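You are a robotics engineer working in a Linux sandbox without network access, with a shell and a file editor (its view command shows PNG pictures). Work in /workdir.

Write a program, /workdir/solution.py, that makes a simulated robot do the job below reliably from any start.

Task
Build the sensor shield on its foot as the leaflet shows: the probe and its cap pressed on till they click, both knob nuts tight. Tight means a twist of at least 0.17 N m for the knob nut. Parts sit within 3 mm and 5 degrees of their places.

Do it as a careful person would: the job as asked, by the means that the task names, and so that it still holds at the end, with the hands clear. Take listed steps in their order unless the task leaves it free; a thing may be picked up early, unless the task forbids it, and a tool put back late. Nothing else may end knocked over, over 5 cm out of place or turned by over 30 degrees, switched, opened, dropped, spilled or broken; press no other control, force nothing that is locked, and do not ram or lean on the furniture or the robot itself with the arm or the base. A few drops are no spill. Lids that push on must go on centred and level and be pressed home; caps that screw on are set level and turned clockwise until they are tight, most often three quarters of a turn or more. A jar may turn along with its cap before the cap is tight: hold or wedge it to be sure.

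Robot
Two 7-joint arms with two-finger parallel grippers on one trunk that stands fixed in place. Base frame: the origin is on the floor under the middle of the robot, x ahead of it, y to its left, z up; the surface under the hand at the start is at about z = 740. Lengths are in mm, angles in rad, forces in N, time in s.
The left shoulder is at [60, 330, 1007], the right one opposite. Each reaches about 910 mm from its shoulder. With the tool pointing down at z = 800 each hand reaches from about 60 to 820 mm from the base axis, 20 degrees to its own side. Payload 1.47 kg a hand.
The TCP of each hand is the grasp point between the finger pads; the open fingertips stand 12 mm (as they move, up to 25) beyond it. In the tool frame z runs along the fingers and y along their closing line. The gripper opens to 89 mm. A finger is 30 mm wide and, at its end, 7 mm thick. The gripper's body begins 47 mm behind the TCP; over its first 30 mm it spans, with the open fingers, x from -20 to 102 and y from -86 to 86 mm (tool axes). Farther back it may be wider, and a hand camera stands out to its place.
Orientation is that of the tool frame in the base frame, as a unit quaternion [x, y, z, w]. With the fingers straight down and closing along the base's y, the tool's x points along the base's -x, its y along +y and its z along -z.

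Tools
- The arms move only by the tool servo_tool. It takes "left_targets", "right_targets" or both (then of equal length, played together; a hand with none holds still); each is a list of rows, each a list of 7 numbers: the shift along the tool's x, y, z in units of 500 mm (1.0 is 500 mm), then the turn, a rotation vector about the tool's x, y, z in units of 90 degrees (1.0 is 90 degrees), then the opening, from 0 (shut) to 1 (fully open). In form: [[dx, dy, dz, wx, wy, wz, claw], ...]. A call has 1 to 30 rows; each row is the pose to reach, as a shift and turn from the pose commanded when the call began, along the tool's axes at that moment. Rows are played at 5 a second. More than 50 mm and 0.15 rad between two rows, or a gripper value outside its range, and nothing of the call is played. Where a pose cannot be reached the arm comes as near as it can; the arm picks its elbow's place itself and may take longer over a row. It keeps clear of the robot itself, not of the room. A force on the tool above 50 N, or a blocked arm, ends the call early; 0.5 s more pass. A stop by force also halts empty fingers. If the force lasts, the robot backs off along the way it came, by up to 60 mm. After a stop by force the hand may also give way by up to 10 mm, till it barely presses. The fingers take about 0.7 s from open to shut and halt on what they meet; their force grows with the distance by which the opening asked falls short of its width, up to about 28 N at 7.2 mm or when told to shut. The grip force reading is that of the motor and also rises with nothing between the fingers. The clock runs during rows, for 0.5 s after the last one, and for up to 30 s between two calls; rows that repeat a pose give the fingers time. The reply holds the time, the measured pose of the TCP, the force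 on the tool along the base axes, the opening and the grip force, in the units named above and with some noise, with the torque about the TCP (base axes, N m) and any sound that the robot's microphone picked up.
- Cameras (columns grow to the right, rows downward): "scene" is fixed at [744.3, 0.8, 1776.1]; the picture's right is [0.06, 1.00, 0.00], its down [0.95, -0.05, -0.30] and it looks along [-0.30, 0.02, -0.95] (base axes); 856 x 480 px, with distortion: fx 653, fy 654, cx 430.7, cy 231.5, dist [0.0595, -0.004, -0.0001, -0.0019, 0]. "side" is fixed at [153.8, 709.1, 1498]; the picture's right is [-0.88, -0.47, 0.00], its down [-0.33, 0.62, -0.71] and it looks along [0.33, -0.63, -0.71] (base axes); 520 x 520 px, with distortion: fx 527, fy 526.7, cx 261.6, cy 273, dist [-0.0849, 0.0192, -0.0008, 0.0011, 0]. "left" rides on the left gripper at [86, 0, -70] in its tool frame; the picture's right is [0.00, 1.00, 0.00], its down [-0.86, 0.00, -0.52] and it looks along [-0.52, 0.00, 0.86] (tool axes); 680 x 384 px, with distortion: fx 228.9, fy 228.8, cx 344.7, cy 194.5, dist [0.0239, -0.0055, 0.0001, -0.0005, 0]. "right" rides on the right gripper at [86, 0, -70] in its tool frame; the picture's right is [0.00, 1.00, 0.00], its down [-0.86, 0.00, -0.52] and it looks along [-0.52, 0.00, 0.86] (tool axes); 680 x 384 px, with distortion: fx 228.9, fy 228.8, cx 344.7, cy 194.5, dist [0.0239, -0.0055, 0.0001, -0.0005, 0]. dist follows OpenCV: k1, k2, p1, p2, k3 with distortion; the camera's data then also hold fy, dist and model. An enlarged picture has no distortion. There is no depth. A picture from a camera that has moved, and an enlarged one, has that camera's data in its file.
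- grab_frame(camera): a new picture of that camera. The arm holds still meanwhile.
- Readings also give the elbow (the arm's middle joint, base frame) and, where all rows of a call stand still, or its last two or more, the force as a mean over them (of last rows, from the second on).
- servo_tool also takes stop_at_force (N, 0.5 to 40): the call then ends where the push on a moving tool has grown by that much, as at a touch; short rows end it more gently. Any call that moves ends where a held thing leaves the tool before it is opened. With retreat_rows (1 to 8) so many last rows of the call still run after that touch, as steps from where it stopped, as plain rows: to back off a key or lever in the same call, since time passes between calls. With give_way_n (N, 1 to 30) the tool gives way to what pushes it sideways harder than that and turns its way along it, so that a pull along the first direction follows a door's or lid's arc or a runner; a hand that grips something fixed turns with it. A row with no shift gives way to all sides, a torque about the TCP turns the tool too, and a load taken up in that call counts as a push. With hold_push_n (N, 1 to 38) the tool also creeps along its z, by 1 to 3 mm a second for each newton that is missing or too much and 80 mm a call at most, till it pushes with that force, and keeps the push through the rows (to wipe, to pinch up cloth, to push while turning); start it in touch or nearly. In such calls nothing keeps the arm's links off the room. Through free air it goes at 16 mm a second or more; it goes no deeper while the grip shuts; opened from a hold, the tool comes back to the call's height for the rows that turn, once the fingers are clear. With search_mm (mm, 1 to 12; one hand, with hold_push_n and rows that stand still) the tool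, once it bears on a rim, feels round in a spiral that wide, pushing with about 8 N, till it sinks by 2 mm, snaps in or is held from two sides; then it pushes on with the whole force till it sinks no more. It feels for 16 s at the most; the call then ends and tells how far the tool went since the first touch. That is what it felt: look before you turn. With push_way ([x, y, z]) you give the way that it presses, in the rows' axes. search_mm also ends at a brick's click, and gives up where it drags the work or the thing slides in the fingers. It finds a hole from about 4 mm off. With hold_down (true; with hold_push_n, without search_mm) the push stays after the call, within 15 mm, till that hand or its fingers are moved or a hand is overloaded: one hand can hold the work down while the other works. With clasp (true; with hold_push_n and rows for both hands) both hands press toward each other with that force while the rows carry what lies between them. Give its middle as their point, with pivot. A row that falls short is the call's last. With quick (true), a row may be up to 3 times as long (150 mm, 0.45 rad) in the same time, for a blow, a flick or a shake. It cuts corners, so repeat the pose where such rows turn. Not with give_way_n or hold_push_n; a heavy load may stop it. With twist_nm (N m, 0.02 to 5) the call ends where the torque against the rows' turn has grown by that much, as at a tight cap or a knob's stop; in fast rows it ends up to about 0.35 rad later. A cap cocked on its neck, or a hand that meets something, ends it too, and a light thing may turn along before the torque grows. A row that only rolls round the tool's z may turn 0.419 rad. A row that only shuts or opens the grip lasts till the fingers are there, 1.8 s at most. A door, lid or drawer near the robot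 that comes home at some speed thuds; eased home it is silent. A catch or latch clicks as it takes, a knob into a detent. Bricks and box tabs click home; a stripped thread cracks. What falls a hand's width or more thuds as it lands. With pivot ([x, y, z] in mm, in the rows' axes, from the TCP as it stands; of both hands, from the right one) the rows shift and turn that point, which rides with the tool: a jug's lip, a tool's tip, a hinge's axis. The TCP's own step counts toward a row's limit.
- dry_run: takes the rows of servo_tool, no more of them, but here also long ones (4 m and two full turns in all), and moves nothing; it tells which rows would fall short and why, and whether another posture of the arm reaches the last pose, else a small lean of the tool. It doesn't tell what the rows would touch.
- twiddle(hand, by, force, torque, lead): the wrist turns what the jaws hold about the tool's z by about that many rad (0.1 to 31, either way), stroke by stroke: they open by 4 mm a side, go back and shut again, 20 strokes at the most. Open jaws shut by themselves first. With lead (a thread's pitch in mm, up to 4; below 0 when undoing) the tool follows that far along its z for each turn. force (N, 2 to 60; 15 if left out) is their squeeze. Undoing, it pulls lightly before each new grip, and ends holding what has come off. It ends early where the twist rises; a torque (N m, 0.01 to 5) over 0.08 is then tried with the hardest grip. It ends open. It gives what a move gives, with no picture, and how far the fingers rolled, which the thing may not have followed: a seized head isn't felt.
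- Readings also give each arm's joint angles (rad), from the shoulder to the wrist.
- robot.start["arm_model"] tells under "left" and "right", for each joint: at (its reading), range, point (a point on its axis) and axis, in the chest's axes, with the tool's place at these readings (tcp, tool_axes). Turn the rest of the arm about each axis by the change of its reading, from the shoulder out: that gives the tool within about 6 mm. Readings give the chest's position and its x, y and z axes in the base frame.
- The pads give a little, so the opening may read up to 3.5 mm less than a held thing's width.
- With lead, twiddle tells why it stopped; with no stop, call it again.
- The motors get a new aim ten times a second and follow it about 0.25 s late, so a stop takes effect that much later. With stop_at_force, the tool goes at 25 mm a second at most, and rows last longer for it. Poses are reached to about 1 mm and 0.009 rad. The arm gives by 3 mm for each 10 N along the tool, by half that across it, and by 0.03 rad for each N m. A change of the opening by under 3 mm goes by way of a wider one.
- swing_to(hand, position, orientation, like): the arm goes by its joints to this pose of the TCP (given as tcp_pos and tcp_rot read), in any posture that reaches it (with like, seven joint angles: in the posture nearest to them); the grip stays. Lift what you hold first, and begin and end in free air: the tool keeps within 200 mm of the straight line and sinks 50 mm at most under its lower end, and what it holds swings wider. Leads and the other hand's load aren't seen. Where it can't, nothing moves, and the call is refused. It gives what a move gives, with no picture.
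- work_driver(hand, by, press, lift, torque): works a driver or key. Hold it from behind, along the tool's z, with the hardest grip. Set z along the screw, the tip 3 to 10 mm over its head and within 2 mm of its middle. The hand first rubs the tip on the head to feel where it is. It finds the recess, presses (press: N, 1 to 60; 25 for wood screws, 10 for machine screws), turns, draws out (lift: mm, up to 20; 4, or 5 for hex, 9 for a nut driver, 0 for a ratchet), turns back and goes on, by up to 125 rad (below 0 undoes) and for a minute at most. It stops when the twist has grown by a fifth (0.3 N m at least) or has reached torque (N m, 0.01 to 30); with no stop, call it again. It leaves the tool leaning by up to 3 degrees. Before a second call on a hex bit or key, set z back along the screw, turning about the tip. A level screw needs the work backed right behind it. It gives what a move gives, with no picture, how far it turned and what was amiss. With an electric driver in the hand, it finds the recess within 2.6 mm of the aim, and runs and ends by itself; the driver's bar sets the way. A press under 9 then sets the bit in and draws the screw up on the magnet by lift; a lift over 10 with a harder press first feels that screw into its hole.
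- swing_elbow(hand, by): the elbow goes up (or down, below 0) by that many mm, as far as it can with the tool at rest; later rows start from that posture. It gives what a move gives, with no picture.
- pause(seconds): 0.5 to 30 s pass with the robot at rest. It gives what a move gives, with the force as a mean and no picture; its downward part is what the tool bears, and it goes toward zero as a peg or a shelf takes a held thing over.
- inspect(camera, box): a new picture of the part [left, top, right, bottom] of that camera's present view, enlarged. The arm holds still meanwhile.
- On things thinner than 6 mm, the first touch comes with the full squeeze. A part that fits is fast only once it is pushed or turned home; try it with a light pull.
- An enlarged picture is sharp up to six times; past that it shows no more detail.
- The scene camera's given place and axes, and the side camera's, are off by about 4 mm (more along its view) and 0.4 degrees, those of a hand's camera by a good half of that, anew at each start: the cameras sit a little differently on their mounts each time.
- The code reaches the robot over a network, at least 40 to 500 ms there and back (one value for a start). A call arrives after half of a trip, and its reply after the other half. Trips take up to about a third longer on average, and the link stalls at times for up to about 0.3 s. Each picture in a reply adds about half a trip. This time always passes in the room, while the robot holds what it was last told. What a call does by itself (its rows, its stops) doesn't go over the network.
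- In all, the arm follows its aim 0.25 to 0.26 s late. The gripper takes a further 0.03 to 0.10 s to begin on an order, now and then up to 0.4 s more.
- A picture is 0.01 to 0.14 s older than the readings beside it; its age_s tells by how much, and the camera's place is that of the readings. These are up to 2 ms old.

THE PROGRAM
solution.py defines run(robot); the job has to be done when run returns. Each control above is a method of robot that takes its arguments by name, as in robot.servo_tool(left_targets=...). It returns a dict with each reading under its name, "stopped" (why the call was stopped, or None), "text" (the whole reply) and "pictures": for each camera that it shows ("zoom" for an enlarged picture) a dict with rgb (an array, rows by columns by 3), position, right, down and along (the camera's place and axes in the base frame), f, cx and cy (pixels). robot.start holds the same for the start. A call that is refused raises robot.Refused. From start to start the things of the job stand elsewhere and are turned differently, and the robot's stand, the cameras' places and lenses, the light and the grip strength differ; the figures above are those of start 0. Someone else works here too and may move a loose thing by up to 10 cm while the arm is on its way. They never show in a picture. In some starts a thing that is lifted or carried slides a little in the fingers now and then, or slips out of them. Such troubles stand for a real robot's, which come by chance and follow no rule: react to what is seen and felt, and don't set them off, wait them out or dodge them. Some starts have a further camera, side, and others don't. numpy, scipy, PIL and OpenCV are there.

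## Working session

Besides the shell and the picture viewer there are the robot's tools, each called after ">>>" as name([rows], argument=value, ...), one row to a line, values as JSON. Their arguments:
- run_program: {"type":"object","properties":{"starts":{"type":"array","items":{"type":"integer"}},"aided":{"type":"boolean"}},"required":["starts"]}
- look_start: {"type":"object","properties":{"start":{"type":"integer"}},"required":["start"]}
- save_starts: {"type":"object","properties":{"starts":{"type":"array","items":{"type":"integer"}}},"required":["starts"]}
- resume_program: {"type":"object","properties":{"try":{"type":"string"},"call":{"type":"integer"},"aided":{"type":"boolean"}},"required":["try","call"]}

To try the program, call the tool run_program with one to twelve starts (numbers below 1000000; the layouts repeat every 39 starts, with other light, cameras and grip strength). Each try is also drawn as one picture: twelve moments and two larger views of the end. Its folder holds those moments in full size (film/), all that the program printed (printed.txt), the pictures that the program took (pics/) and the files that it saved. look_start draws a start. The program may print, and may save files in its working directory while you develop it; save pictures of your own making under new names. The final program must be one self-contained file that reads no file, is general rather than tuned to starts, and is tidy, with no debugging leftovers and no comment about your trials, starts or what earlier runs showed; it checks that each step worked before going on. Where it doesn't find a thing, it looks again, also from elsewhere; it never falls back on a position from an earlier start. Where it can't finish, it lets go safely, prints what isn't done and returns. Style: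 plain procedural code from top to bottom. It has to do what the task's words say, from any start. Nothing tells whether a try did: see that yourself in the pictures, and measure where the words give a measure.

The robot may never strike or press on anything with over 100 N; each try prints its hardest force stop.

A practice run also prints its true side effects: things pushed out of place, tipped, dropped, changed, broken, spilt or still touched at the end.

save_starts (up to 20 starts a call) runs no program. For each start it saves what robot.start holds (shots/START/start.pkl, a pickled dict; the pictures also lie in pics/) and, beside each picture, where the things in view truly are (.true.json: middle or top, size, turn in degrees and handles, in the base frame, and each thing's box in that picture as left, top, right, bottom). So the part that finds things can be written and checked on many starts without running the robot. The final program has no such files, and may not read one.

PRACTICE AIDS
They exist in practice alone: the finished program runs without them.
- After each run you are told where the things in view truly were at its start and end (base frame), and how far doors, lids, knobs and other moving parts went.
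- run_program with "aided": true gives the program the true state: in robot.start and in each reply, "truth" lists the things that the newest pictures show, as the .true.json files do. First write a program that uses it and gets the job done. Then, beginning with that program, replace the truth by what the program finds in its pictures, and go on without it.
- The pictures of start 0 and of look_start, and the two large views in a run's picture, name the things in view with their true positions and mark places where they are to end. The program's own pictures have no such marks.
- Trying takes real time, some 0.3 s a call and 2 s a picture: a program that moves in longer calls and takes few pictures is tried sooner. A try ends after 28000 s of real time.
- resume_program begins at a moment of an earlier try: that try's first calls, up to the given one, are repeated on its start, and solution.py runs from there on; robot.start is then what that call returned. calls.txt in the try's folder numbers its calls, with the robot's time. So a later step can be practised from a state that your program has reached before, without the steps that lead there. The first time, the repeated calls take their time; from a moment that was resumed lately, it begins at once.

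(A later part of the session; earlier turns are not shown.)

```bash
cd /workdir; cat dev/p1_base.py dev/p2_see.py
```

```text
import functools
import itertools

import cv2
import numpy as np
from scipy import ndimage
from scipy.optimize import least_squares
from scipy.spatial.transform import Rotation

HANDS = ("left", "right")
UP = np.array([0.0, 0.0, 1.0])
TOOL_DOWN = np.diag([-1.0, 1.0, -1.0])
CAMERA_PLACE = np.array([86.0, 0.0, -70.0])
CAMERA_AXES = np.array([[0.0, -0.8558, -0.5173], [1.0, 0.0, 0.0], [0.0, -0.5173, 0.8558]])
FULL_OPENING = 89.0
TABLE_Z = 740.0
MAT_Z = 751.0

world = {}


class Trouble(Exception):
    """A step did not go as it should."""


# ---------------------------------------------------------------- geometry

def unit(v):
    return v / np.linalg.norm(v, axis=-1, keepdims=True)


def heading(degrees):
    return np.array([np.cos(np.radians(degrees)), np.sin(np.radians(degrees)), 0.0])


def bearing(v):
    return float(np.degrees(np.arctan2(v[1], v[0])))


def turn(rotation_vector):
    return Rotation.from_rotvec(rotation_vector).as_matrix()


def turn_between(a, b):
    """Rotation vector, in the base frame, that takes the axes a to the axes b."""
    return Rotation.from_matrix(b @ a.T).as_rotvec()


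def attitude(yaw, tilt=0.0):
    """Tool axes: fingers down, camera facing along yaw; a positive tilt raises the camera's side."""
    return Rotation.from_euler("ZY", [yaw, tilt], degrees=True).as_matrix() @ TOOL_DOWN


# ---------------------------------------------------------------- kinematics

def forward(hand, joints):
    """Tool place, tool axes and Jacobian at the given joint angles."""
    model = world["arm_model"][hand]
    axes, shift = np.eye(3), np.array(world["chest position"])
    points, spins = [], []
    steps = turn(np.array(model["axis"]) * (joints - model["at"])[:, None])
    for point, axis, step in zip(np.array(model["point"]), model["axis"], steps):
        points.append(axes @ point + shift)
        spins.append(axes @ axis)
        shift = shift + axes @ (point - step @ point)
        axes = axes @ step
    place = axes @ model["tcp"] + shift
    jacobian = np.vstack([np.cross(spins, place - np.array(points)).T, 300 * np.array(spins).T])
    return place, axes @ np.array(model["tool_axes"]).T, jacobian


def shoulder(hand):
    return np.array(world["arm_model"][hand]["point"][0]) + world["chest position"]


def posture(hand, place, axes):
    """Elbow-up joint angles for a tool pose, clear of the joints' limits, or None."""
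    side = 1.0 if hand == "right" else -1.0
    flange = place - 247 * axes[:, 2] - shoulder(hand)
    if np.linalg.norm(flange) > 722:
        return None
    azimuth = bearing(flange)
    roll = (bearing(np.cross(axes[:, 1], UP)) - azimuth) % 360
    lean = np.arctan2(axes[:, 2] @ heading(azimuth), -axes[2, 2])
    joints = np.array([side * np.radians(azimuth), 0.2, 0.0, 1.8, 0.0, 1.3 - lean, side * np.radians(180 - roll)])
    for step in range(60):
        now, now_axes, jacobian = forward(hand, joints)
        miss = np.r_[place - now, 300 * turn_between(now_axes, axes)]
        if np.linalg.norm(miss) < 0.3 and step > 8:
            low, high = np.array(world["arm_model"][hand]["range"]).T
            return joints if min((joints - low).min(), (high - joints).min()) > 0.12 and joints[3] > 0.5 else None
        inverse = jacobian.T @ np.linalg.inv(jacobian @ jacobian.T + 100 * np.eye(6))
        pull = -0.3 * joints * [0, 0, 1, 0, 0.3, 0, 0] * (step < 12)
        change = inverse @ (miss - jacobian @ pull) + pull
        joints = joints + change / max(1.0, np.abs(change).max() / 0.3)
    return None


# ---------------------------------------------------------------- motion

def call(control, **arguments):
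    """Run one control of the robot and keep its readings."""
    try:
        reply = getattr(world["robot"], control)(**arguments)
    except world["robot"].Refused as refusal:
        raise Trouble(f"{control} was refused: {refusal}") from refusal
    world.update((name, value) for name, value in reply.items() if name.startswith(HANDS + ("chest",)))
    return reply


def reading(hand):
    return np.array(world[hand + "_tcp_pos"]), Rotation.from_quat(world[hand + "_tcp_rot"]).as_matrix()


def tool(hand):
    """The tool's pose: the reading, corrected by what the last picture told of the hand's camera."""
    place, axes = reading(hand)
    return place + world[hand]["offset"], axes


def opening(hand):
    return world[hand + "_width"]


def fingertip(width):
    """How far the fingertips stand beyond the TCP."""
    return float(np.interp(width, [0, 14, 31, 50, 67, 89], [24.4, 25.1, 25.1, 23.0, 19.8, 12.5]))


def slide(hand, place=None, axes=None, width=None, step=45.0, rest=0, **options):
    """Move the tool in a straight line, with the fingers at a width in mm."""
    arm = world[hand]
    if width is not None:
        arm["claw"] = float(np.clip(width / FULL_OPENING, 0, 1))
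    start, start_axes = arm["aim"]
    goal = start if place is None else place - arm["offset"]
    goal_axes = start_axes if axes is None else axes
    shift, twist = start_axes.T @ (goal - start), start_axes.T @ turn_between(start_axes, goal_axes)
    count = int(np.clip(np.ceil(max(np.linalg.norm(shift) / step, np.linalg.norm(twist) / 0.14)), 1, 30 - rest))
    shares = np.minimum(np.arange(1, count + rest + 1) / count, 1.0)
    rows = [np.r_[shift * share / 500, twist * share / (np.pi / 2), arm["claw"]].tolist() for share in shares]
    reply = call("servo_tool", **{hand + "_targets": rows}, **options)
    arm["aim"] = reading(hand) if reply["stopped"] or "hold_push_n" in options else (goal, goal_axes)
    return reply


def nudge(hand, shift, spin=np.zeros(3), **options):
    """Move the tool by a shift and a turn from where it was last sent."""
    place, axes = world[hand]["aim"]
    return slide(hand, place + world[hand]["offset"] + shift, turn(spin) @ axes, **options)


def settle(hand, place, axes, within):
    """Take up what the arm falls short of a pose."""
    for _ in range(8):
        now, now_axes = tool(hand)
        spin = turn_between(now_axes, axes)
        miss = place - now + np.cross(spin, 25 * axes[:, 2])
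        if np.linalg.norm(miss * [1, 1, 0.4]) < within and np.linalg.norm(spin) < 0.012:
            return
        if nudge(hand, 0.6 * (place - now), 0.5 * spin, stop_at_force=6)["stopped"]:
            return


def swing(hand, place, axes, joints):
    """Go by the joints, through free air, to a pose in a given posture; tells whether nothing stopped the arm."""
    arm = world[hand]
    goal = place - arm["offset"]
    reply = call("swing_to", hand=hand, position=goal.tolist(),
                 orientation=Rotation.from_matrix(axes).as_quat().tolist(), like=joints.tolist())
    arm["aim"] = reading(hand) if reply["stopped"] else (goal, axes)
    return not reply["stopped"]


def begin(robot):
    world.clear()
    world.update(robot.start, robot=robot, failed=set(), unseen=[])
    for hand in HANDS:
        world[hand] = {"aim": reading(hand), "offset": np.zeros(3), "claw": 1.0, "mount": np.zeros(6),
                       "bias": np.zeros(3), "held": None, "goal": None, "parked": False}


# ---------------------------------------------------------------- cameras

def project(view, points):
    """Pixels of base-frame points in a view."""
    local = (points - view["position"]) @ view["axes"]
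    plane = local[..., :2] / np.maximum(local[..., 2:], 1.0)
    if "dist" in view:
        square = np.minimum((plane ** 2).sum(-1, keepdims=True), 3.5)
        plane = plane * (1 + view["dist"][0] * square + view["dist"][1] * square ** 2)
    return plane * view["f"] + [view["cx"], view["cy"]]


def sight(view, pixels):
    """Directions of the rays through pixels of an enlarged view."""
    plane = (np.asarray(pixels) - [view["cx"], view["cy"]]) / view["f"]
    return unit(np.concatenate([plane, np.ones_like(plane[..., :1])], -1) @ view["axes"].T)


def at_height(view, pixels, z):
    rays = sight(view, pixels)
    return view["position"] + rays * (z - view["position"][2]) / rays[..., 2:]


def mounted(hand, picture, mount=None, bias=None):
    """A picture as a view, with the camera's pose corrected for its mount and for the arm's bias."""
    mount, bias = (world[hand]["mount"], world[hand]["bias"]) if mount is None else (mount, bias)
    axes = np.column_stack([picture["right"], picture["down"], picture["along"]])
    tool_axes = axes @ CAMERA_AXES.T
    return dict(picture, position=picture["position"] + axes @ mount[:3] - bias, axes=axes @ turn(mount[3:] / 1000),
                tool=(picture["position"] - tool_axes @ CAMERA_PLACE - bias, tool_axes), picture=picture, hand=hand)


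def enlarge(hand, box):
    """An enlarged view from a hand's camera; the camera's place also tells the tool's pose."""
    picture = call("inspect", camera=hand, box=[float(edge) for edge in box])["pictures"]["zoom"]
    view = mounted(hand, dict(picture, opening=opening(hand)))
    world[hand]["offset"] = view["tool"][0] - reading(hand)[0]
    return view


def view_from(hand, place, axes):
    """What a hand's camera would cover with the tool in a pose."""
    return dict(world["pictures"][hand], position=place + axes @ CAMERA_PLACE, axes=axes @ CAMERA_AXES,
                tool=(place, axes), picture={"opening": opening(hand)})


def look_at(hand, points, margin):
    """An enlarged view that holds the given points with a margin in mm round them."""
    view = view_from(hand, *tool(hand))
    points = np.atleast_2d(points)
    pixels = project(view, (points[:, None] + margin * np.vstack([np.eye(3), -np.eye(3)])).reshape(-1, 3))
    size = np.array(view["rgb"].shape[1::-1], float)
    half = size * np.clip((np.ptp(pixels, axis=0) / size).max(), 1 / 6, 1.0) / 2
    centre = np.clip((pixels.min(0) + pixels.max(0)) / 2, half, size - half)
    return enlarge(hand, np.r_[centre - half, centre + half])


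# ---------------------------------------------------------------- shapes

ROD_SPAN = 37.0
ROD_TOP = 118.0
HOLES = [(ROD_SPAN, 3.45), (-ROD_SPAN, 3.45)]

# Each part is round: (height, radius) corners of its profile, then further rims as (height, offset, radius).
SHAPES = {
    "spacer": ([(0, 7), (16, 7)], [(0, 0, 3.5), (16, 0, 3.5)]),
    "nut": ([(0, 7.7), (3.8, 7.7), (3.8, 11.35), (18, 11.35)], [(0, 0, 3.8), (18, 0, 3.1)]),
    "probe": ([(0, 8), (25.8, 8), (25.8, 5.8), (31.8, 5.7), (31.8, 1.7), (47.8, 1.7)], []),
    "cap": ([(0, 9.45), (25, 9.45), (28, 9.3)], [(0, 0, 6)]),
    "ring": ([(0, 58.3), (14.4, 47.2), (14.4, 25.1), (24, 25.1)], [(24, 0, 22.4)] + [(14.4, *hole) for hole in HOLES]),
    "roof": ([(0, 58.3), (14.4, 47.2), (14.4, 8), (25.5, 8)], [(14.4, *hole) for hole in HOLES]),
    "foot": ([(0, 60), (16, 60), (16, 11), (23, 11)], [(23, 0, 8.5)]),
    "socket": ([(-7, 11), (0, 11)], [(0, 0, 8.5)]),
    "rod": ([(-20, 3), (-2, 3), (0, 2)], []),
}
LARGE = ("ring", "roof", "foot")


def length(kind):
    return max(height for height, _ in SHAPES[kind][0])


def radius(kind):
    return max(across for _, across in SHAPES[kind][0])


def standing(kind, base, yaw=0.0):
    """A part by its base's middle and its axes: along its holes, across them, and from its base to its top."""
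    return {"kind": kind, "base": np.array(base, float), "axes": turn(np.radians(yaw) * UP)}


def lying(kind, middle, yaw):
    axis = heading(yaw)
    return {"kind": kind, "base": middle - axis * length(kind) / 2,
            "axes": np.column_stack([-UP, np.cross(UP, axis), axis])}


def middle(part):
    return part["base"] + part["axes"][:, 2] * length(part["kind"]) / 2


def upright(part):
    return part["axes"][2, 2] > 0.7


def on_end(part):
    return abs(part["axes"][2, 2]) > 0.7


def bottom(part):
    return middle(part)[2] - (length(part["kind"]) / 2 if on_end(part) else radius(part["kind"]))


def moved(part, move):
    """The part shifted, and turned about its middle."""
    spin = turn(move[3:])
    return dict(part, base=middle(part) + move[:3] + spin @ (part["base"] - middle(part)), axes=spin @ part["axes"])


def outline(part, eye):
    """Points on the edges of a part that show from a place, and the edges' directions there."""
    corners, rims = SHAPES[part["kind"]]
    eye = (eye - part["base"]) @ part["axes"]
    points, along = [], []
    for height, offset, across in [(height, 0, across) for height, across in corners if height > -20] + rims:
        angles = np.linspace(0, 2 * np.pi, int(np.clip(4 * across, 16, 56)), endpoint=False)
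        points.append(np.column_stack([offset + across * np.cos(angles), across * np.sin(angles), height + 0 * angles]))
        along.append(np.column_stack([-np.sin(angles), np.cos(angles), 0 * angles]))
    for (low, across), (high, across_high) in zip(corners, corners[1:]):
        if across == across_high and np.hypot(*eye[:2]) > 1.2 * across:
            heights = np.arange(low + 0.5, high, 1.5)
            for side in (1, -1):
                angle = np.arctan2(eye[1], eye[0]) + side * np.arccos(across / np.hypot(*eye[:2]))
                points.append([[across * np.cos(angle), across * np.sin(angle), height] for height in heights])
                along.append(np.tile(UP, (len(heights), 1)))
    points, along = np.vstack(points), np.vstack(along)
    way = points + unit(eye - points) * np.array([0.7, 1.5, 3, 6, 10, 16, 25])[:, None, None]
    heights, radii = np.transpose(corners)
    solid = np.interp(way[..., 2], heights + np.linspace(-0.12, 0.12, len(corners)), radii, left=0, right=0)
    shown = (np.hypot(way[..., 0], way[..., 1]) > solid - 0.1).all(0)
    return part["base"] + points[shown] @ part["axes"].T, along[shown] @ part["axes"].T


# ---------------------------------------------------------------- matching shapes to pictures

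def sample(image, pixels):
    """Values of an image at pixels given in rows and columns of any number; zero outside it."""
    flat = np.clip(pixels.reshape(-1, 2), -9, 9999).astype(np.float32)
    padded = np.vstack([flat, np.zeros((-len(flat) % 1024, 2), np.float32)]).reshape(-1, 1024, 2)
    values = cv2.remap(image, padded, None, cv2.INTER_LINEAR)
    return values.reshape((-1,) + image.shape[2:])[:len(flat)].reshape(pixels.shape[:-1] + image.shape[2:])


def in_sight(view, points):
    pixels = project(view, points)
    return ((pixels > 1) & (pixels < np.array(view["rgb"].shape[1::-1]) - 2)).all(-1)


def past_fingers(view, points):
    """Which points the fingers do not hide or touch."""
    place, axes = view["tool"]
    eye, rays = (view["position"] - place) @ axes, (points - view["position"]) @ axes + 1e-9
    gap, tip = view["picture"]["opening"] / 2 - 0.4, fingertip(view["picture"]["opening"])
    clear = np.ones(len(points), bool)
    for side in (1, -1):
        for box in (((-16, gap, tip - 45), (16, gap + 14, tip + 0.5)), ((-14, gap, -90), (14, gap + 50, tip - 42))):
            crossings = (np.array(box) * [1, side, 1] - eye)[:, None] / rays
            clear &= crossings.min(0).max(1) > np.minimum(crossings.max(0).min(1), 1.0)
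    return clear


def past_mat(view, points):
    """Which points the mat's raised edge does not hide."""
    rays = view["position"] - points
    return (points[:, 2] > MAT_Z - 1) | ~world["mat"][cells(points + rays * (MAT_Z - points[:, 2:]) / rays[:, 2:])]


def pixel_size(view, point):
    return float((point - view["position"]) @ view["axes"][:, 2] / view["f"])


def edge_field(view, level):
    """The direction of the picture's edges (as a doubled angle), whatever their contrast, blurred by level."""
    fields = view["picture"].setdefault("edges", {})
    if 0 not in fields:
        tone = cv2.GaussianBlur(np.log(view["rgb"].astype(np.float32) + 12), (0, 0), 1.0)
        tone = tone @ np.array([[0.33, 1.5, 0], [0.34, -1.5, -1.5], [0.33, 0, 1.5]], np.float32)
        across, down = cv2.Sobel(tone, -1, 1, 0) / 8, cv2.Sobel(tone, -1, 0, 1) / 8
        peak = cv2.dilate((across ** 2 + down ** 2).sum(-1), np.ones((5, 5), np.uint8)) + 0.015 ** 2
        fields[0] = np.dstack([(across ** 2 - down ** 2).sum(-1), 2 * (across * down).sum(-1)]) / peak[..., None]
    if level not in fields:
        fields[level] = cv2.GaussianBlur(fields[0], (0, 0), 2 ** (level / 2) * 0.6)
    return fields[level]


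def evidence(view, part, moves, level=0):
    """For points of a part's outline: how well the picture's edges run along it after each of some small
    moves (from -1 to 1), the share of the outline that each point stands for, and its pixel."""
    points, along = outline(part, view["position"])
    shown = in_sight(view, points) & past_fingers(view, points) & past_mat(view, points)
    if shown.mean() < 0.4:
        return np.zeros((len(moves), 1)), np.ones(1), np.zeros((1, 2))
    points, along = points[shown], along[shown]
    pixels = project(view, points)
    steps = project(view, points + 0.1 * along) - pixels + 1e-9
    (x, y), shares = unit(steps).T, np.linalg.norm(steps, axis=1)
    places = (points - middle(part)) @ turn(moves[:, 3:]).transpose(0, 2, 1) + middle(part) + moves[:, None, :3]
    field = sample(edge_field(view, level), project(view, places))
    return field[..., 0] * (y * y - x * x) - field[..., 1] * 2 * x * y, shares / shares.sum(), pixels


def fit(view, part, freedoms, rounds=9, pull=0.0):
    """Move a part, by up to each of the given moves either way, to where its edges agree best with a view."""
    freedoms = np.array(freedoms, float)
    count = {1: 15, 2: 5, 3: 4}.get(len(freedoms), 2)
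    grid = np.stack(np.meshgrid(*[np.arange(-count, count + 1) / count] * len(freedoms)), -1).reshape(-1, len(freedoms))
    sweep = np.linalg.norm(freedoms[:, :3], axis=1) + np.linalg.norm(freedoms[:, 3:], axis=1) * radius(part["kind"])
    spacing = sweep.max() / count / max(pixel_size(view, middle(part)), 0.02)
    total = np.zeros(len(freedoms))
    for _ in range(rounds):
        level = int(np.clip(np.round(2 * np.log2(spacing)), 0, 8))
        values, shares, _ = evidence(view, part, grid @ freedoms, level)
        scores = values @ shares
        best = np.argmax(scores - (pull * abs(scores.max()) + 1e-6) * ((total + grid) ** 2).sum(1))
        part, total = moved(part, grid[best] @ freedoms), total + grid[best]
        if spacing < 0.4:
            break
        grid, spacing = grid * 0.4, spacing * 0.4
    return dict(part, score=float(scores[best]))


def scan(view, part, reach, pull=0.0):
    """A part moved level to where its edges agree best with a view, searched finely enough for a rod's tip."""
    steps = np.mgrid[-reach:reach + 0.1:0.25, -reach:reach + 0.1:0.25].reshape(2, -1).T
    moves = np.column_stack([steps, np.zeros((len(steps), 4))])
    values, shares, _ = evidence(view, part, moves, 1)
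    best = np.argmax(values @ shares - pull * np.minimum(np.linalg.norm(steps, axis=1), 2))
    return fit(view, moved(part, moves[best]), level_moves(0.3))


def level_moves(reach, twist=0.0):
    """The freedoms of a part that rests on a level surface."""
    return [[reach, 0, 0, 0, 0, 0], [0, reach, 0, 0, 0, 0]] + [[0, 0, 0, 0, 0, np.radians(twist)]] * (twist > 0)


# ---------------------------------------------------------------- colours

def green(rgb):
    rgb = rgb + 4.0
    return (rgb[..., 1] > 1.1 * rgb[..., 0]) & (rgb[..., 1] > 1.04 * rgb[..., 2])


def materials(view):
    """Masks of the materials in a view, told apart by their colour against the mat's in the same camera."""
    if "materials" not in view["picture"]:
        tone = np.log((cv2.GaussianBlur(view["rgb"].astype(np.float32), (0, 0), 1.2) + 4) / world[view["hand"]]["mat colour"])
        red, blue = tone[..., 0] - tone[..., 1] - 0.30, tone[..., 2] - tone[..., 1] - 0.18
        warm, pink, light = 0.66 * red - 0.75 * blue, 0.75 * red + 0.66 * blue, tone.mean(-1)
        mat = (pink < -0.22) & (warm < 0.12)
        grey = ~mat & (warm < 0.15)
        brown = warm > 0.48
        beige = ~(mat | grey | brown) & (pink < -0.05)
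        masks = {"mat": mat, "wood": ~(mat | grey | brown | beige), "beige": beige, "brown": brown,
                 "grey": grey | (light < -0.9) & ~mat, "dark": light < -0.45, "white": grey & (light > 0.2),
                 "glare": view["rgb"].max(-1) > 248}
        view["picture"]["materials"] = {name: mask.astype(np.float32) for name, mask in masks.items()}
    return view["picture"]["materials"]


def silhouette(view, part, grown=0.0):
    """A mask of the pixels that a part covers."""
    mask = np.zeros(view["rgb"].shape[:2], np.uint8)
    corners = SHAPES[part["kind"]][0]
    circle = np.array([heading(angle) for angle in range(0, 360, 12)])
    for ends in zip(corners, corners[1:]):
        points = np.vstack([circle * (across + grown) + UP * (height + side * grown)
                            for (height, across), side in zip(ends, (-1, 1))])
        pixels = np.clip(project(view, part["base"] + points @ part["axes"].T), -3000, 3000)
        cv2.fillConvexPoly(mask, cv2.convexHull(pixels.round().astype(np.int32)), 1)
    return mask > 0


# ---------------------------------------------------------------- finding parts

MAP_CORNER = np.array([0.0, -800.0])
MAP_SIZE = (1100, 1600)
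COLOURS = {"spacer": "grey", "nut": "grey", "probe": "beige", "cap": "brown", "ring": "white", "roof": "white", "foot": "grey"}


def cells(points):
    """Indices into the maps of the table, which have a cell for each mm."""
    index = np.clip(np.rint(points[..., :2] - MAP_CORNER), 0, np.array(MAP_SIZE) - 1).astype(int)
    return index[..., 0], index[..., 1]


def plane(z, step=1):
    x, y = np.mgrid[0:MAP_SIZE[0]:step, 0:MAP_SIZE[1]:step].astype(np.float32)
    return np.dstack([x + MAP_CORNER[0], y + MAP_CORNER[1], np.full_like(x, z)])


def surface(point):
    return MAT_Z if world["mat"][cells(point)] else TABLE_Z


def blobs(view, material, inner, outer, least):
    """Places where a material fills a band of radii but not a wider band, seen from above."""
    points = plane(MAT_Z + 5, 2)
    pixels = project(view, points)
    shown = in_sight(view, points).astype(np.float32)
    mask = cv2.morphologyEx(sample(materials(view)[material], pixels), cv2.MORPH_CLOSE, np.ones((5, 5), np.uint8)) * shown
    distance = 2 * np.hypot(*np.mgrid[-(outer[1] // 2):outer[1] // 2 + 1, -(outer[1] // 2):outer[1] // 2 + 1])
    shares = []
    for low, high in (inner, outer):
        band = ((distance >= low) & (distance <= high)).astype(np.float32)
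        seen = cv2.filter2D(shown, -1, band / band.sum())
        shares.append(cv2.filter2D(mask, -1, band / band.sum()) / np.maximum(seen, 0.6))
    response = cv2.GaussianBlur(shares[0] - shares[1], (0, 0), 1.2)
    peaks = (response > least) & (response >= cv2.dilate(response, np.ones((inner[1] + 1,) * 2, np.uint8)))
    return pixels[peaks]


def resting(view, pixel, height):
    """The point on a pixel's ray that is a given height over the mat or the table."""
    point = at_height(view, pixel, MAT_Z + height)
    return at_height(view, pixel, surface(point) + height)


def rated(view, part):
    """The part with a rating of how its edges show all round, and of its colour against that round it."""
    masks, inside = materials(view), silhouette(view, part, -0.7)
    around = silhouette(view, part, 3.5) & ~silhouette(view, part, 1.2)
    values, shares, pixels = evidence(view, part, np.zeros((1, 6)), 1)
    if not inside.any() or not around.any() or len(shares) < 10:
        return dict(part, rating=0.0)
    sector = np.digitize(np.arctan2(*(pixels - shares @ pixels).T), np.linspace(-np.pi, np.pi, 7)[1:-1])
    sectors = np.sort(np.bincount(sector, values[0] * shares, 6) / (np.bincount(sector, shares, 6) + 1e-3))
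    colour = masks[COLOURS[part["kind"]]]
    rating = (values[0] @ shares + sectors[:2].mean()) / 2 * (1 - 0.6 * colour[around].mean())
    rating *= min(1.0, np.maximum(colour, 0.6 * masks["glare"])[inside].mean() + 0.25)
    if part["kind"] == "nut":
        rating *= min(1.0, masks["dark"][inside].mean() + 0.4)
    if part["kind"] in LARGE:
        core = silhouette(view, dict(part, kind="socket", base=part["base"] + 15 * UP))
        hollow = (masks["mat"] + masks["wood"])[core].sum() > 0.3 * core.sum()
        rating *= 1.0 if hollow == (part["kind"] == "ring") else 0.5
    if abs(bottom(part) - surface(part["base"] + min(13, length(part["kind"]) / 2) * part["axes"][:, 2])) > 3:
        rating *= 0.6
    whole = in_sight(view, outline(part, view["position"])[0]).mean()
    return dict(part, rating=float(rating * whole ** 0.5), grain=pixel_size(view, middle(part)) / whole ** 4)


def small_part(view, pixel, kind):
    """The best reading of a blob as a small part of one kind: upright, upside down or lying, on the mat or the table."""
    readings = []
    for level in {surface(at_height(view, pixel, MAT_Z + 5) + 10 * heading(angle)) for angle in range(0, 360, 90)}:
        base = at_height(view, pixel, level + length(kind) * 0.45) - UP * length(kind) * 0.45
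        readings += [fit(view, moved(standing(kind, base), np.r_[0, 0, 0, roll, 0, 0]), level_moves(7))
                     for roll in ((0, np.pi) if kind in ("nut", "cap") else (0,))]
        centre = at_height(view, pixel, level + radius(kind))
        trials = [fit(view, lying(kind, centre + heading(yaw) * 9 * (kind == "probe"), yaw), level_moves(5), 1)
                  for yaw in range(0, 180 if kind == "spacer" else 360, 20)]
        for trial in sorted(trials, key=lambda trial: -trial["score"])[:2 if kind == "spacer" else 4]:
            readings.append(fit(view, trial, level_moves(2, 14)))
    return max((rated(view, reading) for reading in readings), key=lambda reading: reading["rating"])


def hole_line(view, part):
    """A ring or the roof turned about its axis to where its holes show."""
    angles = np.radians(np.arange(0, 360))
    circle = np.column_stack([np.cos(angles), np.sin(angles), 0 * angles]) * ROD_SPAN + 13 * UP
    pixels = project(view, part["base"] + circle @ part["axes"].T)
    light = sample(view["rgb"].astype(np.float32), pixels).mean(-1)
    dip = np.maximum(ndimage.grey_closing(light, 25, mode="wrap") - light, 0)
    best = np.argmax(ndimage.gaussian_filter1d(dip[:180] + dip[180:], 3, mode="wrap"))
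    return moved(part, np.r_[0, 0, 0, part["axes"][:, 2] * angles[best]])


def refitted(view, part):
    """A part that rests on the table, moved by a little to where a view shows it, and rated."""
    return rated(view, fit(view, part, level_moves(2, 0 if on_end(part) and part["kind"] not in LARGE else 4)))


def large_part(view, pixel, kind):
    """The best reading of a blob as a ring, the roof or the foot."""
    part = fit(view, standing(kind, resting(view, pixel, 8) - UP * 8), level_moves(10))
    if kind != "foot":
        part = fit(view, hole_line(view, part), level_moves(1.5, 3))
    return rated(view, part)


def find_parts(view):
    """All the parts that show in a view."""
    if "parts" not in view:
        found = [large_part(view, pixel, kind) for pixel in blobs(view, "grey", (30, 52), (64, 72), 0.45) for kind in LARGE]
        for material in ("grey", "beige", "brown"):
            for pixel in blobs(view, material, (0, 6), (17, 21), 0.42):
                found += [small_part(view, pixel, kind) for kind in COLOURS if COLOURS[kind] == material and kind not in LARGE]
        view["parts"] = distinct(sorted((part for part in found if part["rating"] > 0.1), key=lambda part: -part["rating"]))
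    return view["parts"]


def overlap(part, other):
    apart = np.linalg.norm((middle(part) - middle(other))[:2])
    return apart < 0.8 * (radius(part["kind"]) + radius(other["kind"]))


def distinct(parts):
    """Of parts that take up the same place, the first."""
    kept = []
    for part in parts:
        if not any(overlap(part, other) for other in kept):
            kept.append(part)
    return kept


def map_mat(views):
    """Find the mat: its colour in each camera, and its outline."""
    points, mat = plane(MAT_Z), np.zeros(MAP_SIZE, bool)
    for view in views:
        mat |= green(sample(view["rgb"], project(view, points)))
    labels = ndimage.label(ndimage.binary_opening(mat, np.ones((9, 9))))[0]
    if labels.max() == 0:
        raise Trouble("the mat is not in sight")
    mat = labels == np.bincount(labels[labels > 0]).argmax()
    for hand in {view["hand"] for view in views}:
        colours = [sample(view["rgb"], project(view, points[mat][::50])) for view in views if view["hand"] == hand]
        colours = np.vstack(colours)
        world[hand]["mat colour"] = np.median(colours[green(colours)], axis=0).astype(np.float32) + 4
    centre, size, angle = cv2.minAreaRect(np.argwhere(mat.T).astype(np.float32))
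    corners = cv2.boxPoints((centre, (size[0] + 6, size[1] + 6), angle))
    world["mat"] = cv2.fillConvexPoly(np.zeros(MAP_SIZE, np.uint8), corners.round().astype(np.int32), 1) > 0
    world["mat limits"] = corners.min(0)[::-1] + MAP_CORNER, corners.max(0)[::-1] + MAP_CORNER
```

```bash
cd /workdir; cat dev/p3_map.py
```

```text
# ---------------------------------------------------------------- the table as a height map

def disc(size):
    return cv2.getStructuringElement(cv2.MORPH_ELLIPSE, (size, size))


def seen_as(views, mask_of, z):
    """The cells that show in some view as a given mask, taken at one height."""
    points = plane(z)
    return np.any([sample(mask_of(view).astype(np.float32), project(view, points)) > 0.5 for view in views], axis=0)


def part_pixels(view):
    masks = [silhouette(view, part, 2.0) for part in find_parts(view) if part["rating"] > 0.21]
    return np.any(masks + [np.zeros(view["rgb"].shape[:2], bool)], axis=0)


def open_ground(view):
    return materials(view)["wood"] + materials(view)["mat"] + part_pixels(view) > 0


def peg_pixels(view):
    return (materials(view)["mat"] + materials(view)["grey"] + part_pixels(view)) == 0


def map_ground(views):
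    """Heights of all that is no part: table, mat, the mat's pegs, and whatever stands round the mat."""
    mat, (low, high) = world["mat"].astype(np.uint8), world["mat limits"]
    ground = np.where(mat, MAT_Z, TABLE_Z).astype(np.float32)
    pegs = seen_as(views, peg_pixels, MAT_Z + 5) & ~seen_as(views, lambda view: materials(view)["mat"], MAT_Z + 5)
    ground[ndimage.binary_opening(pegs & (cv2.erode(mat, disc(17)) > 0), np.ones((2, 2)))] = MAT_Z + 10
    x, y, _ = plane(0).transpose(2, 0, 1)
    beside = (y < low[1]) | (y > high[1])
    taken = np.where(beside, ~seen_as(views, open_ground, TABLE_Z + 80), ~seen_as(views, open_ground, TABLE_Z))
    taken = ndimage.binary_fill_holes(cv2.morphologyEx((taken & (x > low[0])).astype(np.uint8), cv2.MORPH_CLOSE, disc(15)))
    taken = (cv2.morphologyEx(taken.astype(np.uint8), cv2.MORPH_OPEN, disc(41)) > 0) & (cv2.dilate(mat, disc(29)) == 0)
    ground[taken] = TABLE_Z + np.where(beside, 88, np.minimum(60 + 3.5 * np.cumsum(taken, axis=0), 260))[taken]
    ground[np.hypot(x, y) < 110] = 1100
    world["ground"] = ground


def paint(heights, part):
    """Raise a height map to the top of a part."""
    reach = int(radius(part["kind"]) + length(part["kind"]) / 2) + 2
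    x, y = cells(middle(part))
    window = heights[max(x - reach, 0):x + reach, max(y - reach, 0):y + reach]
    steps = np.indices(window.shape).transpose(1, 2, 0) + [max(x - reach, 0), max(y - reach, 0)] + MAP_CORNER - part["base"][:2]
    corners = np.array(SHAPES[part["kind"]][0], float)
    if upright(part):
        across = np.linalg.norm(steps, axis=-1)
        rim = np.maximum.accumulate(corners[::-1, 1]) + 1e-3 * np.arange(len(corners))
        top = np.interp(across, rim, corners[::-1, 0], right=-999)
    elif on_end(part):
        top = np.where(np.linalg.norm(steps, axis=-1) < radius(part["kind"]), 0, -999)
    else:
        along, across = steps @ part["axes"][:2, 2], steps @ np.cross(UP, part["axes"][:, 2])[:2]
        thickness = np.interp(along, *corners.T, left=0, right=0)
        top = np.where(abs(across) < thickness, np.sqrt(abs(thickness ** 2 - across ** 2)), -999)
    np.maximum(window, part["base"][2] + top, out=window, casting="unsafe")


def rods(foot):
    return [standing("rod", foot["base"] + side * ROD_SPAN * foot["axes"][:, 0] + ROD_TOP * UP) for side in (1, -1)]


def height_map(*without):
    """The heights of everything but some parts, with a narrow and with a wide margin round each thing."""
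    heights = world["ground"].copy()
    for part in world["parts"] + world["built"] + world["rods"]:
        if not any(part is other for other in without):
            paint(heights, part)
    return [cv2.dilate(heights, disc(size)) for size in (5, 13)]


# ---------------------------------------------------------------- the hand among the things

def box_points(x, y, z, spacing):
    """Points on the faces of a box."""
    ticks = [np.linspace(low, high, int((high - low) / spacing) + 2) for low, high in (x, y, z)]
    points = np.stack(np.meshgrid(*ticks), -1).reshape(-1, 3)
    return points[((points == points.min(0)) | (points == points.max(0))).any(1)]


@functools.cache
def hand_points(width):
    """Points on the gripper, its camera and the wrist, in the tool's axes."""
    gap, tip = width / 2, fingertip(width)
    finger = [box_points((-15, 15), (gap, gap + 7), (tip - 40, tip), 3.5),
              box_points((-10, 10), (gap + 7, gap + 14), (tip - 48, tip - 7), 5)]
    finger += [box_points((-13, 13), (gap + out, gap + out + 8), (tip - 40 - 0.55 * out, tip - 35 - 0.55 * out), 6)
               for out in range(14, 48, 8)]
    finger = np.vstack(finger)
    body = [box_points((-23, 23), (-54, 54), (-80, -45), 6), box_points((-38, 38), (-54, 54), (-150, -80), 9),
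            box_points((-55, -30), (-19, 19), (-118, -75), 7), box_points((68, 106), (-24, 24), (-95, -55), 7),
            box_points((38, 68), (-8, 8), (-125, -85), 7), box_points((-60, 60), (-60, 60), (-300, -150), 25)]
    return np.vstack([finger, finger * [1, -1, 1]] + body)


def load_points(held):
    """Points on a held part, in the tool's axes."""
    circle = np.array([heading(angle) for angle in range(0, 360, 10)])
    points = np.vstack([circle * across + height * UP for height, across in SHAPES[held["kind"]][0]])
    return held["base"] + points @ held["axes"].T


def riding_points(hand):
    """Points on a hand and on what it holds."""
    held = world[hand]["held"]
    return np.vstack([hand_points(round(opening(hand)))] + ([load_points(held)] if held else []))


def headroom(heights, points, place, axes):
    """How far points that ride with the tool could go down from a pose before they touch something."""
    points = place + points @ axes.T
    return float((points[:, 2] - heights[cells(points)]).min())


def raised(place, height):
    return np.array([place[0], place[1], max(place[2], height)])


def route(hand, place, axes, height):
    """Postures along the way to a pose, with both ends raised to a height; none where that is out of reach."""
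    start, start_axes = tool(hand)
    first = np.array(world[hand + "_joint angles"]) if height < start[2] + 4 else posture(hand, raised(start, height), start_axes)
    last = posture(hand, raised(place, height), axes)
    return [] if first is None or last is None else list(np.linspace(first, last, 25))


def cross_over(hand, place, axes):
    """Swing to a pose, in stages where the robot will not do it in one; tells whether nothing stopped the arm."""
    postures = route(hand, place, axes, 0)
    try:
        return swing(hand, place, axes, postures[-1])
    except Trouble:
        return (all(swing(hand, *forward(hand, joints)[:2], joints) for joints in postures[6:-1:6])
                and swing(hand, place, axes, postures[-1]))


def travel(hand, place, axes):
    """Bring the tool to a pose over everything on the table: up as far as needed, across, and down."""
    heights = np.maximum(cv2.dilate(height_map()[1], np.ones((25, 25), np.uint8)), MAT_Z + 20)
    points = riding_points(hand)
    best, best_room = None, -np.inf
    for height in np.arange(min(tool(hand)[0][2], place[2]), 1180, 20):
        room = min((headroom(heights, points, *forward(hand, joints)[:2]) for joints in route(hand, place, axes, height)), default=-np.inf)
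        if room > best_room + 3:
            best, best_room = height, room
        if best_room > 22:
            break
    if best is None:
        raise Trouble(f"the {hand} hand finds no way to {place.round()}")
    world[hand]["parked"] = False
    if (best > tool(hand)[0][2] + 1 and slide(hand, raised(tool(hand)[0], best))["stopped"]
            or not cross_over(hand, raised(place, best), axes)
            or best > place[2] + 1 and slide(hand, place, axes)["stopped"]
            or np.linalg.norm(tool(hand)[0] - place) > 8):
        raise Trouble(f"the {hand} hand did not get to {place.round()}")


def park(hand):
    """Take a hand out to its own side, clear of the other."""
    if not world[hand]["parked"]:
        side = 1 if hand == "left" else -1
        travel(hand, shoulder(hand) + 350 * heading(side * 45) + 20 * UP, attitude(side * 135))
        world[hand]["parked"] = True


def make_way_for(hand):
    park(HANDS[1 - HANDS.index(hand)])


# ---------------------------------------------------------------- looking round

def overview(hand, point):
    """A wide view of the table round a point, from well above it."""
    make_way_for(hand)
    away = (point - shoulder(hand)) * [1, 1, 0]
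    place = raised(point - unit(away) * (np.linalg.norm(away) - np.clip(np.linalg.norm(away), 290, 640)), 1000)
    yaw = max(0, bearing(away) + 20) if hand == "left" else min(0, bearing(away) - 20)
    if opening(hand) < 80 and not world[hand]["held"]:
        slide(hand, width=FULL_OPENING)
    travel(hand, place, attitude(yaw))
    return enlarge(hand, [133, 0, 547, 234])


def survey(look=lambda hand, point: [overview(hand, point)]):
    """Views that cover the mat and the table round it."""
    low, high = world["mat limits"]
    points = [np.array([high[0] + x, (low[1] + high[1]) / 2 + y, MAT_Z])
              for x, y in ((-250, -330), (-60, -330), (-60, 0), (-250, 0), (-250, 330), (-60, 330))]
    return [view for point in points for view in look("right" if point[1] < 0 else "left", point)]


def overview_and_details(hand, point):
    """A wide view, and enlarged ones of the small things in it that are hard to make out."""
    view = overview(hand, point)
    doubtful = [part for part in loose_parts(view, 0.1) if part["kind"] not in LARGE and part["rating"] < 0.35]
    return [view] + [look_at(hand, middle(part), 45) for part in doubtful[:5]]


def loose_parts(view, least=0.17):
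    """The parts in a view that lie on the mat or the table."""
    tower = np.any([silhouette(view, part) for part in world["built"]], axis=0).astype(np.float32)
    return [part for part in find_parts(view) if part["kind"] != "foot" and part["rating"] > least
            and world["ground"][cells(middle(part))] < MAT_Z + 20 and sample(tower, project(view, middle(part)[None]))[0] < 0.5
            and np.linalg.norm((middle(part) - world["built"][0]["base"])[:2]) > radius("foot") + radius(part["kind"]) - 4]


def take_stock(views):
    """List the loose parts anew from some views."""
    parts = [part for view in views for part in loose_parts(view)]
    world["parts"] = distinct(sorted(parts, key=lambda part: -part["rating"] / part["grain"] ** 0.3))


def find_foot(views):
    """The foot, turned to where its rods show."""
    feet = [(part, view) for view in views for part in find_parts(view) if part["kind"] == "foot" and part["rating"] > 0.25]
    if not feet:
        raise Trouble("the foot is not in sight")
    base = max(feet, key=lambda found: found[0]["rating"])[0]["base"]
    return max((standing("foot", base, yaw) for yaw in range(0, 180, 5)), key=lambda foot: sum(
        fit(view, rod, level_moves(4), 2)["score"] for rod in rods(foot) for _, view in feet))


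def foot_views(hand, foot):
    """Views of the socket and the rods from all round."""
    make_way_for(hand)
    centre, views = foot["base"] + 80 * UP, []
    for index, angle in enumerate(range(30, 360, 60)):
        for tilt in ((0, -20, 35), (35, 0, -20), (-20, 0, 35))[index % 3]:
            axes = attitude(bearing(centre - shoulder(hand)) + angle, tilt)
            ray = axes @ unit(np.array([-0.35, 0, 1]))
            place = centre - axes @ CAMERA_PLACE - ray * (110 - axes[2] @ -CAMERA_PLACE) / -ray[2]
            if posture(hand, place, axes) is not None and headroom(height_map()[1], hand_points(89), place, axes) > 20:
                travel(hand, place, axes)
                views.append(look_at(hand, [rod["base"] for rod in rods(foot)] + [foot["base"] + 20 * UP], 18))
                break
    return views


def calibrate(hand, views, foot):
    """Find how a hand's camera sits on its mount, and the foot's pose as that hand has it."""
    def landmarks(values):
        posed = standing("foot", foot["base"] + values[6:9], bearing(foot["axes"][:, 0]) + values[9])
        return [dict(posed, kind="socket", base=posed["base"] + 23 * UP)] + rods(posed)

    def misses(values):
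        marks = landmarks(values)
        errors = []
        for picture, index, pixel in matches:
            view, point = mounted(hand, picture, values[:6], np.zeros(3)), marks[index]["base"]
            errors += list((project(view, point) - pixel) * pixel_size(view, point) / 0.15)
        return np.r_[errors, values / [3, 3, 3, 6, 6, 6, 10, 10, 3, 10]]

    values = np.zeros(10)
    for reach in (11.0, 6.0, 3.0, 1.0):
        matches = []
        for view in (mounted(hand, view["picture"], values[:6], np.zeros(3)) for view in views):
            for index, mark in enumerate(landmarks(values)):
                mark = scan(view, mark, reach)
                if mark["score"] > 0.15:
                    matches.append((view["picture"], index, project(view, mark["base"])))
        values = least_squares(misses, values, loss="soft_l1" if reach > 5 else "cauchy", f_scale=2.0).x
    if (abs(misses(values)[:-10].reshape(-1, 2)).max(1) < 4).sum() < 8:
        raise Trouble(f"the {hand} camera cannot make out the rods")
    world[hand]["mount"] = values[:6]
    return standing("foot", foot["base"] + values[6:9], bearing(foot["axes"][:, 0]) + values[9])


def get_bearings():
    """Map the table, calibrate both cameras on the foot, and list the parts."""
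    world.update(parts=[], built=[], rods=[], ground=np.full(MAP_SIZE, 900, np.float32))
    map_mat([mounted(hand, world["pictures"][hand]) for hand in HANDS])
    views = survey()
    map_mat(views)
    foot = find_foot(views)
    map_ground(views)
    world.update(built=[foot], rods=rods(foot))
    feet = {hand: calibrate(hand, foot_views(hand, foot), foot) for hand in HANDS}
    yaw = np.mean([bearing(posed["axes"][:, 0] @ foot["axes"]) for posed in feet.values()]) + bearing(foot["axes"][:, 0])
    foot = standing("foot", [*feet["left"]["base"][:2], MAT_Z], yaw)
    for hand in HANDS:
        world[hand]["bias"] = feet[hand]["base"] - foot["base"]
    world.update(built=[foot], rods=rods(foot))
    views = [mounted(view["hand"], view["picture"]) for view in views]
    map_mat(views)
    map_ground(views)
    take_stock(views)
```

```bash
cd /workdir; cat dev/p4_plan.py
```

```text
# ---------------------------------------------------------------- choosing how to take and to put a part

# For each kind: the band of heights that the pads may take, its width, and the fingertips' height when it stands.
GRIPS = {
    "spacer": (0.0, 16.0, 14.0, 3.0),
    "nut": (3.8, 18.0, 23.0, 7.0),
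    "probe": (0.0, 26.0, 16.0, 11.0),
    "cap": (0.0, 27.0, 18.8, 9.0),
    "ring": (14.0, 24.0, 50.0, 15.5),
    "roof": (14.0, 26.0, 16.0, 15.5),
}
RELEASE = 7.0


def in_tool(part, place, axes):
    return dict(part, base=(part["base"] - place) @ axes, axes=axes.T @ part["axes"])


def in_room(held, place, axes):
    return dict(held, base=place + axes @ held["base"], axes=axes @ held["axes"])


def tool_pose(held, goal):
    """The tool's pose that puts a held part in a given pose."""
    axes = goal["axes"] @ held["axes"].T
    return goal["base"] - axes @ held["base"], axes


def grip_middle(part):
    low, high = GRIPS[part["kind"]][:2]
    return part["base"] + part["axes"][:, 2] * (low + high) / 2


def by_the_ends(held):
    return abs(held["axes"][1, 2]) > 0.7


def grip_width(held):
    return length(held["kind"]) if by_the_ends(held) else GRIPS[held["kind"]][2]


def bite(held):
    """A measure, in square mm, of how much of a part lies well within the pads."""
    low, high = GRIPS[held["kind"]][:2]
    points = np.arange(low + 0.25, high, 0.5)[:, None] * UP
    if by_the_ends(held):
        points = 5 * np.array([heading(angle) for angle in range(0, 360, 15)])
    x, _, z = (held["base"] + points @ held["axes"].T).T
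    return float(np.clip(np.minimum(15 - abs(x), fingertip(grip_width(held)) - z), 0, 5).sum() / 2)


def ways_to_take(part):
    """Yaws, tilts, offsets and spare openings of the hand, each after its cost, the plainest first."""
    kind, own_yaw = part["kind"], bearing(part["axes"][:, 0 if on_end(part) else 2])
    if kind in LARGE:
        yaws = [(abs(skew) / 30, own_yaw + skew + half) for skew in (0, -12, 12, -24, 24) for half in (0, 180)]
    elif on_end(part):
        yaws = [(0, yaw) for yaw in range(0, 360, 15)]
    else:
        yaws = [(0, own_yaw), (0, own_yaw + 180)] + [(2, own_yaw + 90), (2, own_yaw - 90)] * (kind in ("spacer", "nut"))
    offsets = (0, -4, 4, -8, 8, -11, 11) if on_end(part) else range(-18, 19, 2)
    return sorted((cost + abs(tilt) / 20 + abs(offset) / 8 + (spare < 10), yaw, tilt, offset, spare) for cost, yaw in yaws
                  for tilt in (0, -10, 10, -20, 20, -30, 30, 45, 60) for offset in offsets for spare in (10, 5))


def way_key(part, yaw, tilt):
    return part["kind"], round(yaw / 15) % 24, tilt, *(middle(part)[:2] // 10)


def grasp(part, maps, yaw, tilt, offset, spare):
    """The tool's pose for one way to take a part, as low as is wanted and there is room for; or None."""
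    axes = attitude(yaw, tilt)
    width = grip_width(in_tool(part, np.zeros(3), axes))
    corners = np.array([[-15, 0, fingertip(width)], [15, 0, fingertip(width)]]) @ axes.T
    edge = corners[0] + (corners[1] - corners[0]) * (0.5 - 0.4 * np.clip(tilt / 20, -1, 1))
    place = grip_middle(part) + heading(yaw) * offset - edge
    place[2] = bottom(part) + (GRIPS[part["kind"]][3] if upright(part) else 1.2) - corners[:, 2].min()
    points = np.vstack([hand_points(round(width)), hand_points(round(width + spare))])
    place[2] += max(0.0, 1.0 - headroom(maps[0], points, place, axes))
    held = in_tool(part, place, axes)
    if bite(held) < 12:
        return None
    cost = 70 / bite(held) + 1.5 * (headroom(maps[1], points, place, axes) < 0) + 15 * max(0.0, 0.27 - part["rating"])
    return {"part": part, "place": place, "axes": axes, "width": width + spare, "held": held, "cost": cost}


def lookout(take, maps):
    """A place for the tool, short of a grasp, from where the camera has a clear view of the part; or None."""
    axes, target = take["axes"], middle(take["part"]) + 8 * UP
    place = target - axes[:, 2] * (70 + 0.5 * radius(take["part"]["kind"]) + length(take["part"]["kind"]) / 2)
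    points = hand_points(round(take["width"]))
    place[2] += max(0.0, 20 - headroom(np.maximum(maps[1], target[2]), points, place, axes))
    line = np.linspace(target, place + axes @ CAMERA_PLACE, 60)[8:]
    return place if (line[:, 2] > maps[0][cells(line)]).all() else None


def way_to_put(held, goal, maps):
    """The tool's lowest pose over a goal, and its cost; or None where the hand has no room."""
    place, axes = tool_pose(held, goal)
    if abs(axes[2, 1]) > 0.1 or axes[2, 2] > 0.1 or axes[2, 0] < -0.8:
        return None
    if goal["how"] == "screw" and (axes[2, 2] > -0.999 or abs(held["base"][0]) > 1.5):
        return None
    points = np.vstack([hand_points(round(grip_width(held))), hand_points(round(grip_width(held) + RELEASE))])
    short = max(0.0, 0.8 - headroom(maps[0], points, place, axes))
    if short > goal["may fall"]:
        return None
    cramped = headroom(maps[1], points, place + short * UP, axes) < -0.5
    hidden = goal["how"] == "press" and abs(axes[:, 1] @ world["built"][0]["axes"][:, 0]) < 0.2
    return {"goal": goal, "put place": place + short * UP, "put axes": axes,
            "put cost": short / (20 if goal["how"] == "thread" else 3) + 1.5 * cramped + 0.7 * hidden}


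def best_move(part, goals, bound=14.0):
    """The cheapest way for one hand to take a part and put it in one of some poses, if any is under a bound."""
    maps, best = height_map(part), None
    put_maps = [maps[0], height_map(part, *[rod for rod in world["rods"] if overlap(rod, goals[0])])[1]]
    hands = [hand for hand in HANDS if all(
        np.linalg.norm((middle(thing) - shoulder(hand))[:2]) < 900 for thing in (part, goals[0]))]
    puts = {}
    for cost, *way in ways_to_take(part):
        if cost + 1 >= bound:
            break
        take = None if way_key(part, *way[:2]) in world["failed"] else grasp(part, maps, *way)
        if take is None or cost + take["cost"] >= bound:
            continue
        key = np.r_[take["held"]["axes"][:, 2], grip_middle(take["held"])].round(2).tobytes()
        if key not in puts or part["kind"] in LARGE or goals[0]["how"] == "rest":
            puts[key] = sorted(filter(None, (way_to_put(take["held"], goal, put_maps) for goal in goals)), key=lambda put: put["put cost"])
        if not puts[key] or cost + take["cost"] + puts[key][0]["put cost"] >= bound:
            continue
        take["lookout"] = lookout(take, maps)
        for hand in hands if take["lookout"] is not None else ():
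            joints = posture(hand, take["place"], take["axes"])
            if joints is None or posture(hand, take["lookout"], take["axes"]) is None:
                continue
            start = cost + take["cost"] + 0.7 * world[hand]["parked"] + 0.2 * min(2.0, abs(joints - world[hand + "_joint angles"]).max())
            for put in puts[key]:
                if start + put["put cost"] >= bound:
                    break
                if hand not in put:
                    over = put["put place"] + UP * max(put["goal"]["entry"] + 15, 40)
                    put[hand] = None if posture(hand, over, put["put axes"]) is None else posture(hand, put["put place"], put["put axes"])
                total = np.inf if put[hand] is None else start + put["put cost"] + 0.25 * abs(put[hand] - joints).max()
                if total < bound:
                    best, bound = {**take, **put, "hand": hand, "total": total, "way": way, "goals": goals}, total - 0.05
    return best and dict(best, goal=dict(best["goal"], axes=best["put axes"] @ best["held"]["axes"]))


def aim_at(part, how, entry=0.0, may_fall=0.0):
    """A goal: a part's pose, how it gets there, from what height it is guided, and how far it may slide by itself."""
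    return dict(part, **{"how": how, "entry": entry, "may fall": may_fall}, rating=1.0)


def turned(goal, step=15):
    return [dict(goal, axes=turn(np.radians(yaw) * UP) @ goal["axes"]) for yaw in range(0, 360, step)]


def free_spots(part):
    """Bare places on the mat with room for a part and the fingers, the handiest first."""
    bare = cv2.distanceTransform((world["mat"] & (height_map(part)[0] <= MAT_Z)).astype(np.uint8), cv2.DIST_L2, 3)[::5, ::5]
    points, foot = plane(MAT_Z, 5), world["built"][0]["base"]
    need = radius(part["kind"]) + (2 if part["kind"] in LARGE else 14)
    reach = np.max([np.linalg.norm((points - shoulder(hand))[..., :2], axis=-1) for hand in HANDS], axis=0)
    merit = (np.minimum(bare, need + 25) + 0.4 * np.minimum(np.linalg.norm(points - foot, axis=-1), 150)
             - 0.3 * np.maximum(reach - 640, 0) - 0.03 * np.linalg.norm(points - middle(part), axis=-1))
    merit[bare < need] = -np.inf
    spots = []
    while len(spots) < 5 and merit.max() > -np.inf:
        spots.append(points[np.unravel_index(merit.argmax(), merit.shape)].astype(float))
        merit[np.linalg.norm(points - spots[-1], axis=-1) < 60] = -np.inf
    return spots


def rests(kind, spot, stand, step):
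    """Poses in which a part can be set down on a spot."""
    part = standing(kind, spot) if stand else lying(kind, spot + radius(kind) * UP, 0)
    return [aim_at(moved(part, np.r_[0, 0, 0, np.radians(yaw) * UP]), "rest", may_fall=3.0 if stand else 1.0)
            for yaw in range(0, 360, step)]


def with_part_at(part, pose, plan):
    """What a plan gives once a part has been moved to another pose."""
    parts = world["parts"]
    world["parts"] = [other for other in parts if other is not part] + [pose]
    result = plan(pose)
    world["parts"] = parts
    return result


def relay_move(part, goals):
    """A move to a free spot from where the part is easier to take on: a nut is stood up, other parts keep their lie."""
    kind = part["kind"]
    for spot in free_spots(part):
        if upright(part) or kind == "nut":
            poses = rests(kind, spot, True, 30)
            fit_poses = poses if kind in LARGE else poses[:1]
            ready = [pose for pose in fit_poses if with_part_at(part, pose, lambda pose: best_move(pose, goals, 6.0))]
            move = ready and best_move(part, ready if kind in LARGE else poses)
            if move:
                return move
    for spot in [] if upright(part) else free_spots(part):
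        onward = rests(kind, spot, True, 30) if kind == "nut" else goals
        ready = [pose for pose in rests(kind, spot, False, 30) if with_part_at(part, pose, lambda pose: best_move(pose, onward, 9.0))]
        move = ready and best_move(part, ready)
        if move:
            return move
    return None


def next_move(parts, goals):
    """The best move for one of some parts: straight to the goal, by way of a free spot, or a neighbour out of the way."""
    best = None
    for part in parts:
        best = best_move(part, goals, best["total"] - 0.1 if best else 9.0) or best
    for part in [] if best else parts:
        best = best or relay_move(part, goals) or best_move(part, goals)
    for part in [] if best else parts:
        for other in world["parts"]:
            gap = np.linalg.norm(middle(other) - middle(part)) - radius(other["kind"]) - radius(part["kind"])
            if other is not part and gap < 25:
                for spot in free_spots(other)[:2]:
                    best = best or best_move(other, rests(other["kind"], spot, upright(other), 30))
    return best


# ---------------------------------------------------------------- the leaflet's steps

PITCH = 18.4


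def steps(foot):
    """The parts in the leaflet's order, each as the poses in which it may end."""
    base, yaw = foot["base"], bearing(foot["axes"][:, 0])
    rod_tops = [rod["base"] for rod in rods(foot)]
    plan = [("the probe", turned(aim_at(standing("probe", base + 16 * UP), "press", 7.0))),
            ("the cap", turned(aim_at(standing("cap", base + 43 * UP), "press", 20.0)))]
    for level in range(5):
        seat = 16 + level * PITCH
        for top in rod_tops:
            spacer = standing("spacer", top + (seat - ROD_TOP) * UP)
            plan.append((f"a spacer of level {level + 1}", turned(aim_at(spacer, "thread", ROD_TOP - seat, ROD_TOP - seat - 13))))
        plate = standing("ring" if level < 4 else "roof", base + (seat + 4) * UP, yaw)
        plan.append((f"ring {level + 1}" if level < 4 else "the roof", turned(aim_at(plate, "thread", ROD_TOP - seat - 16, 4.0), 180)))
    for top in rod_tops:
        nut = standing("nut", top + (16 + 5 * PITCH - ROD_TOP) * UP)
        plan.append(("a knob nut", turned(aim_at(nut, "screw", ROD_TOP - 16 - 5 * PITCH))))
    return plan
```

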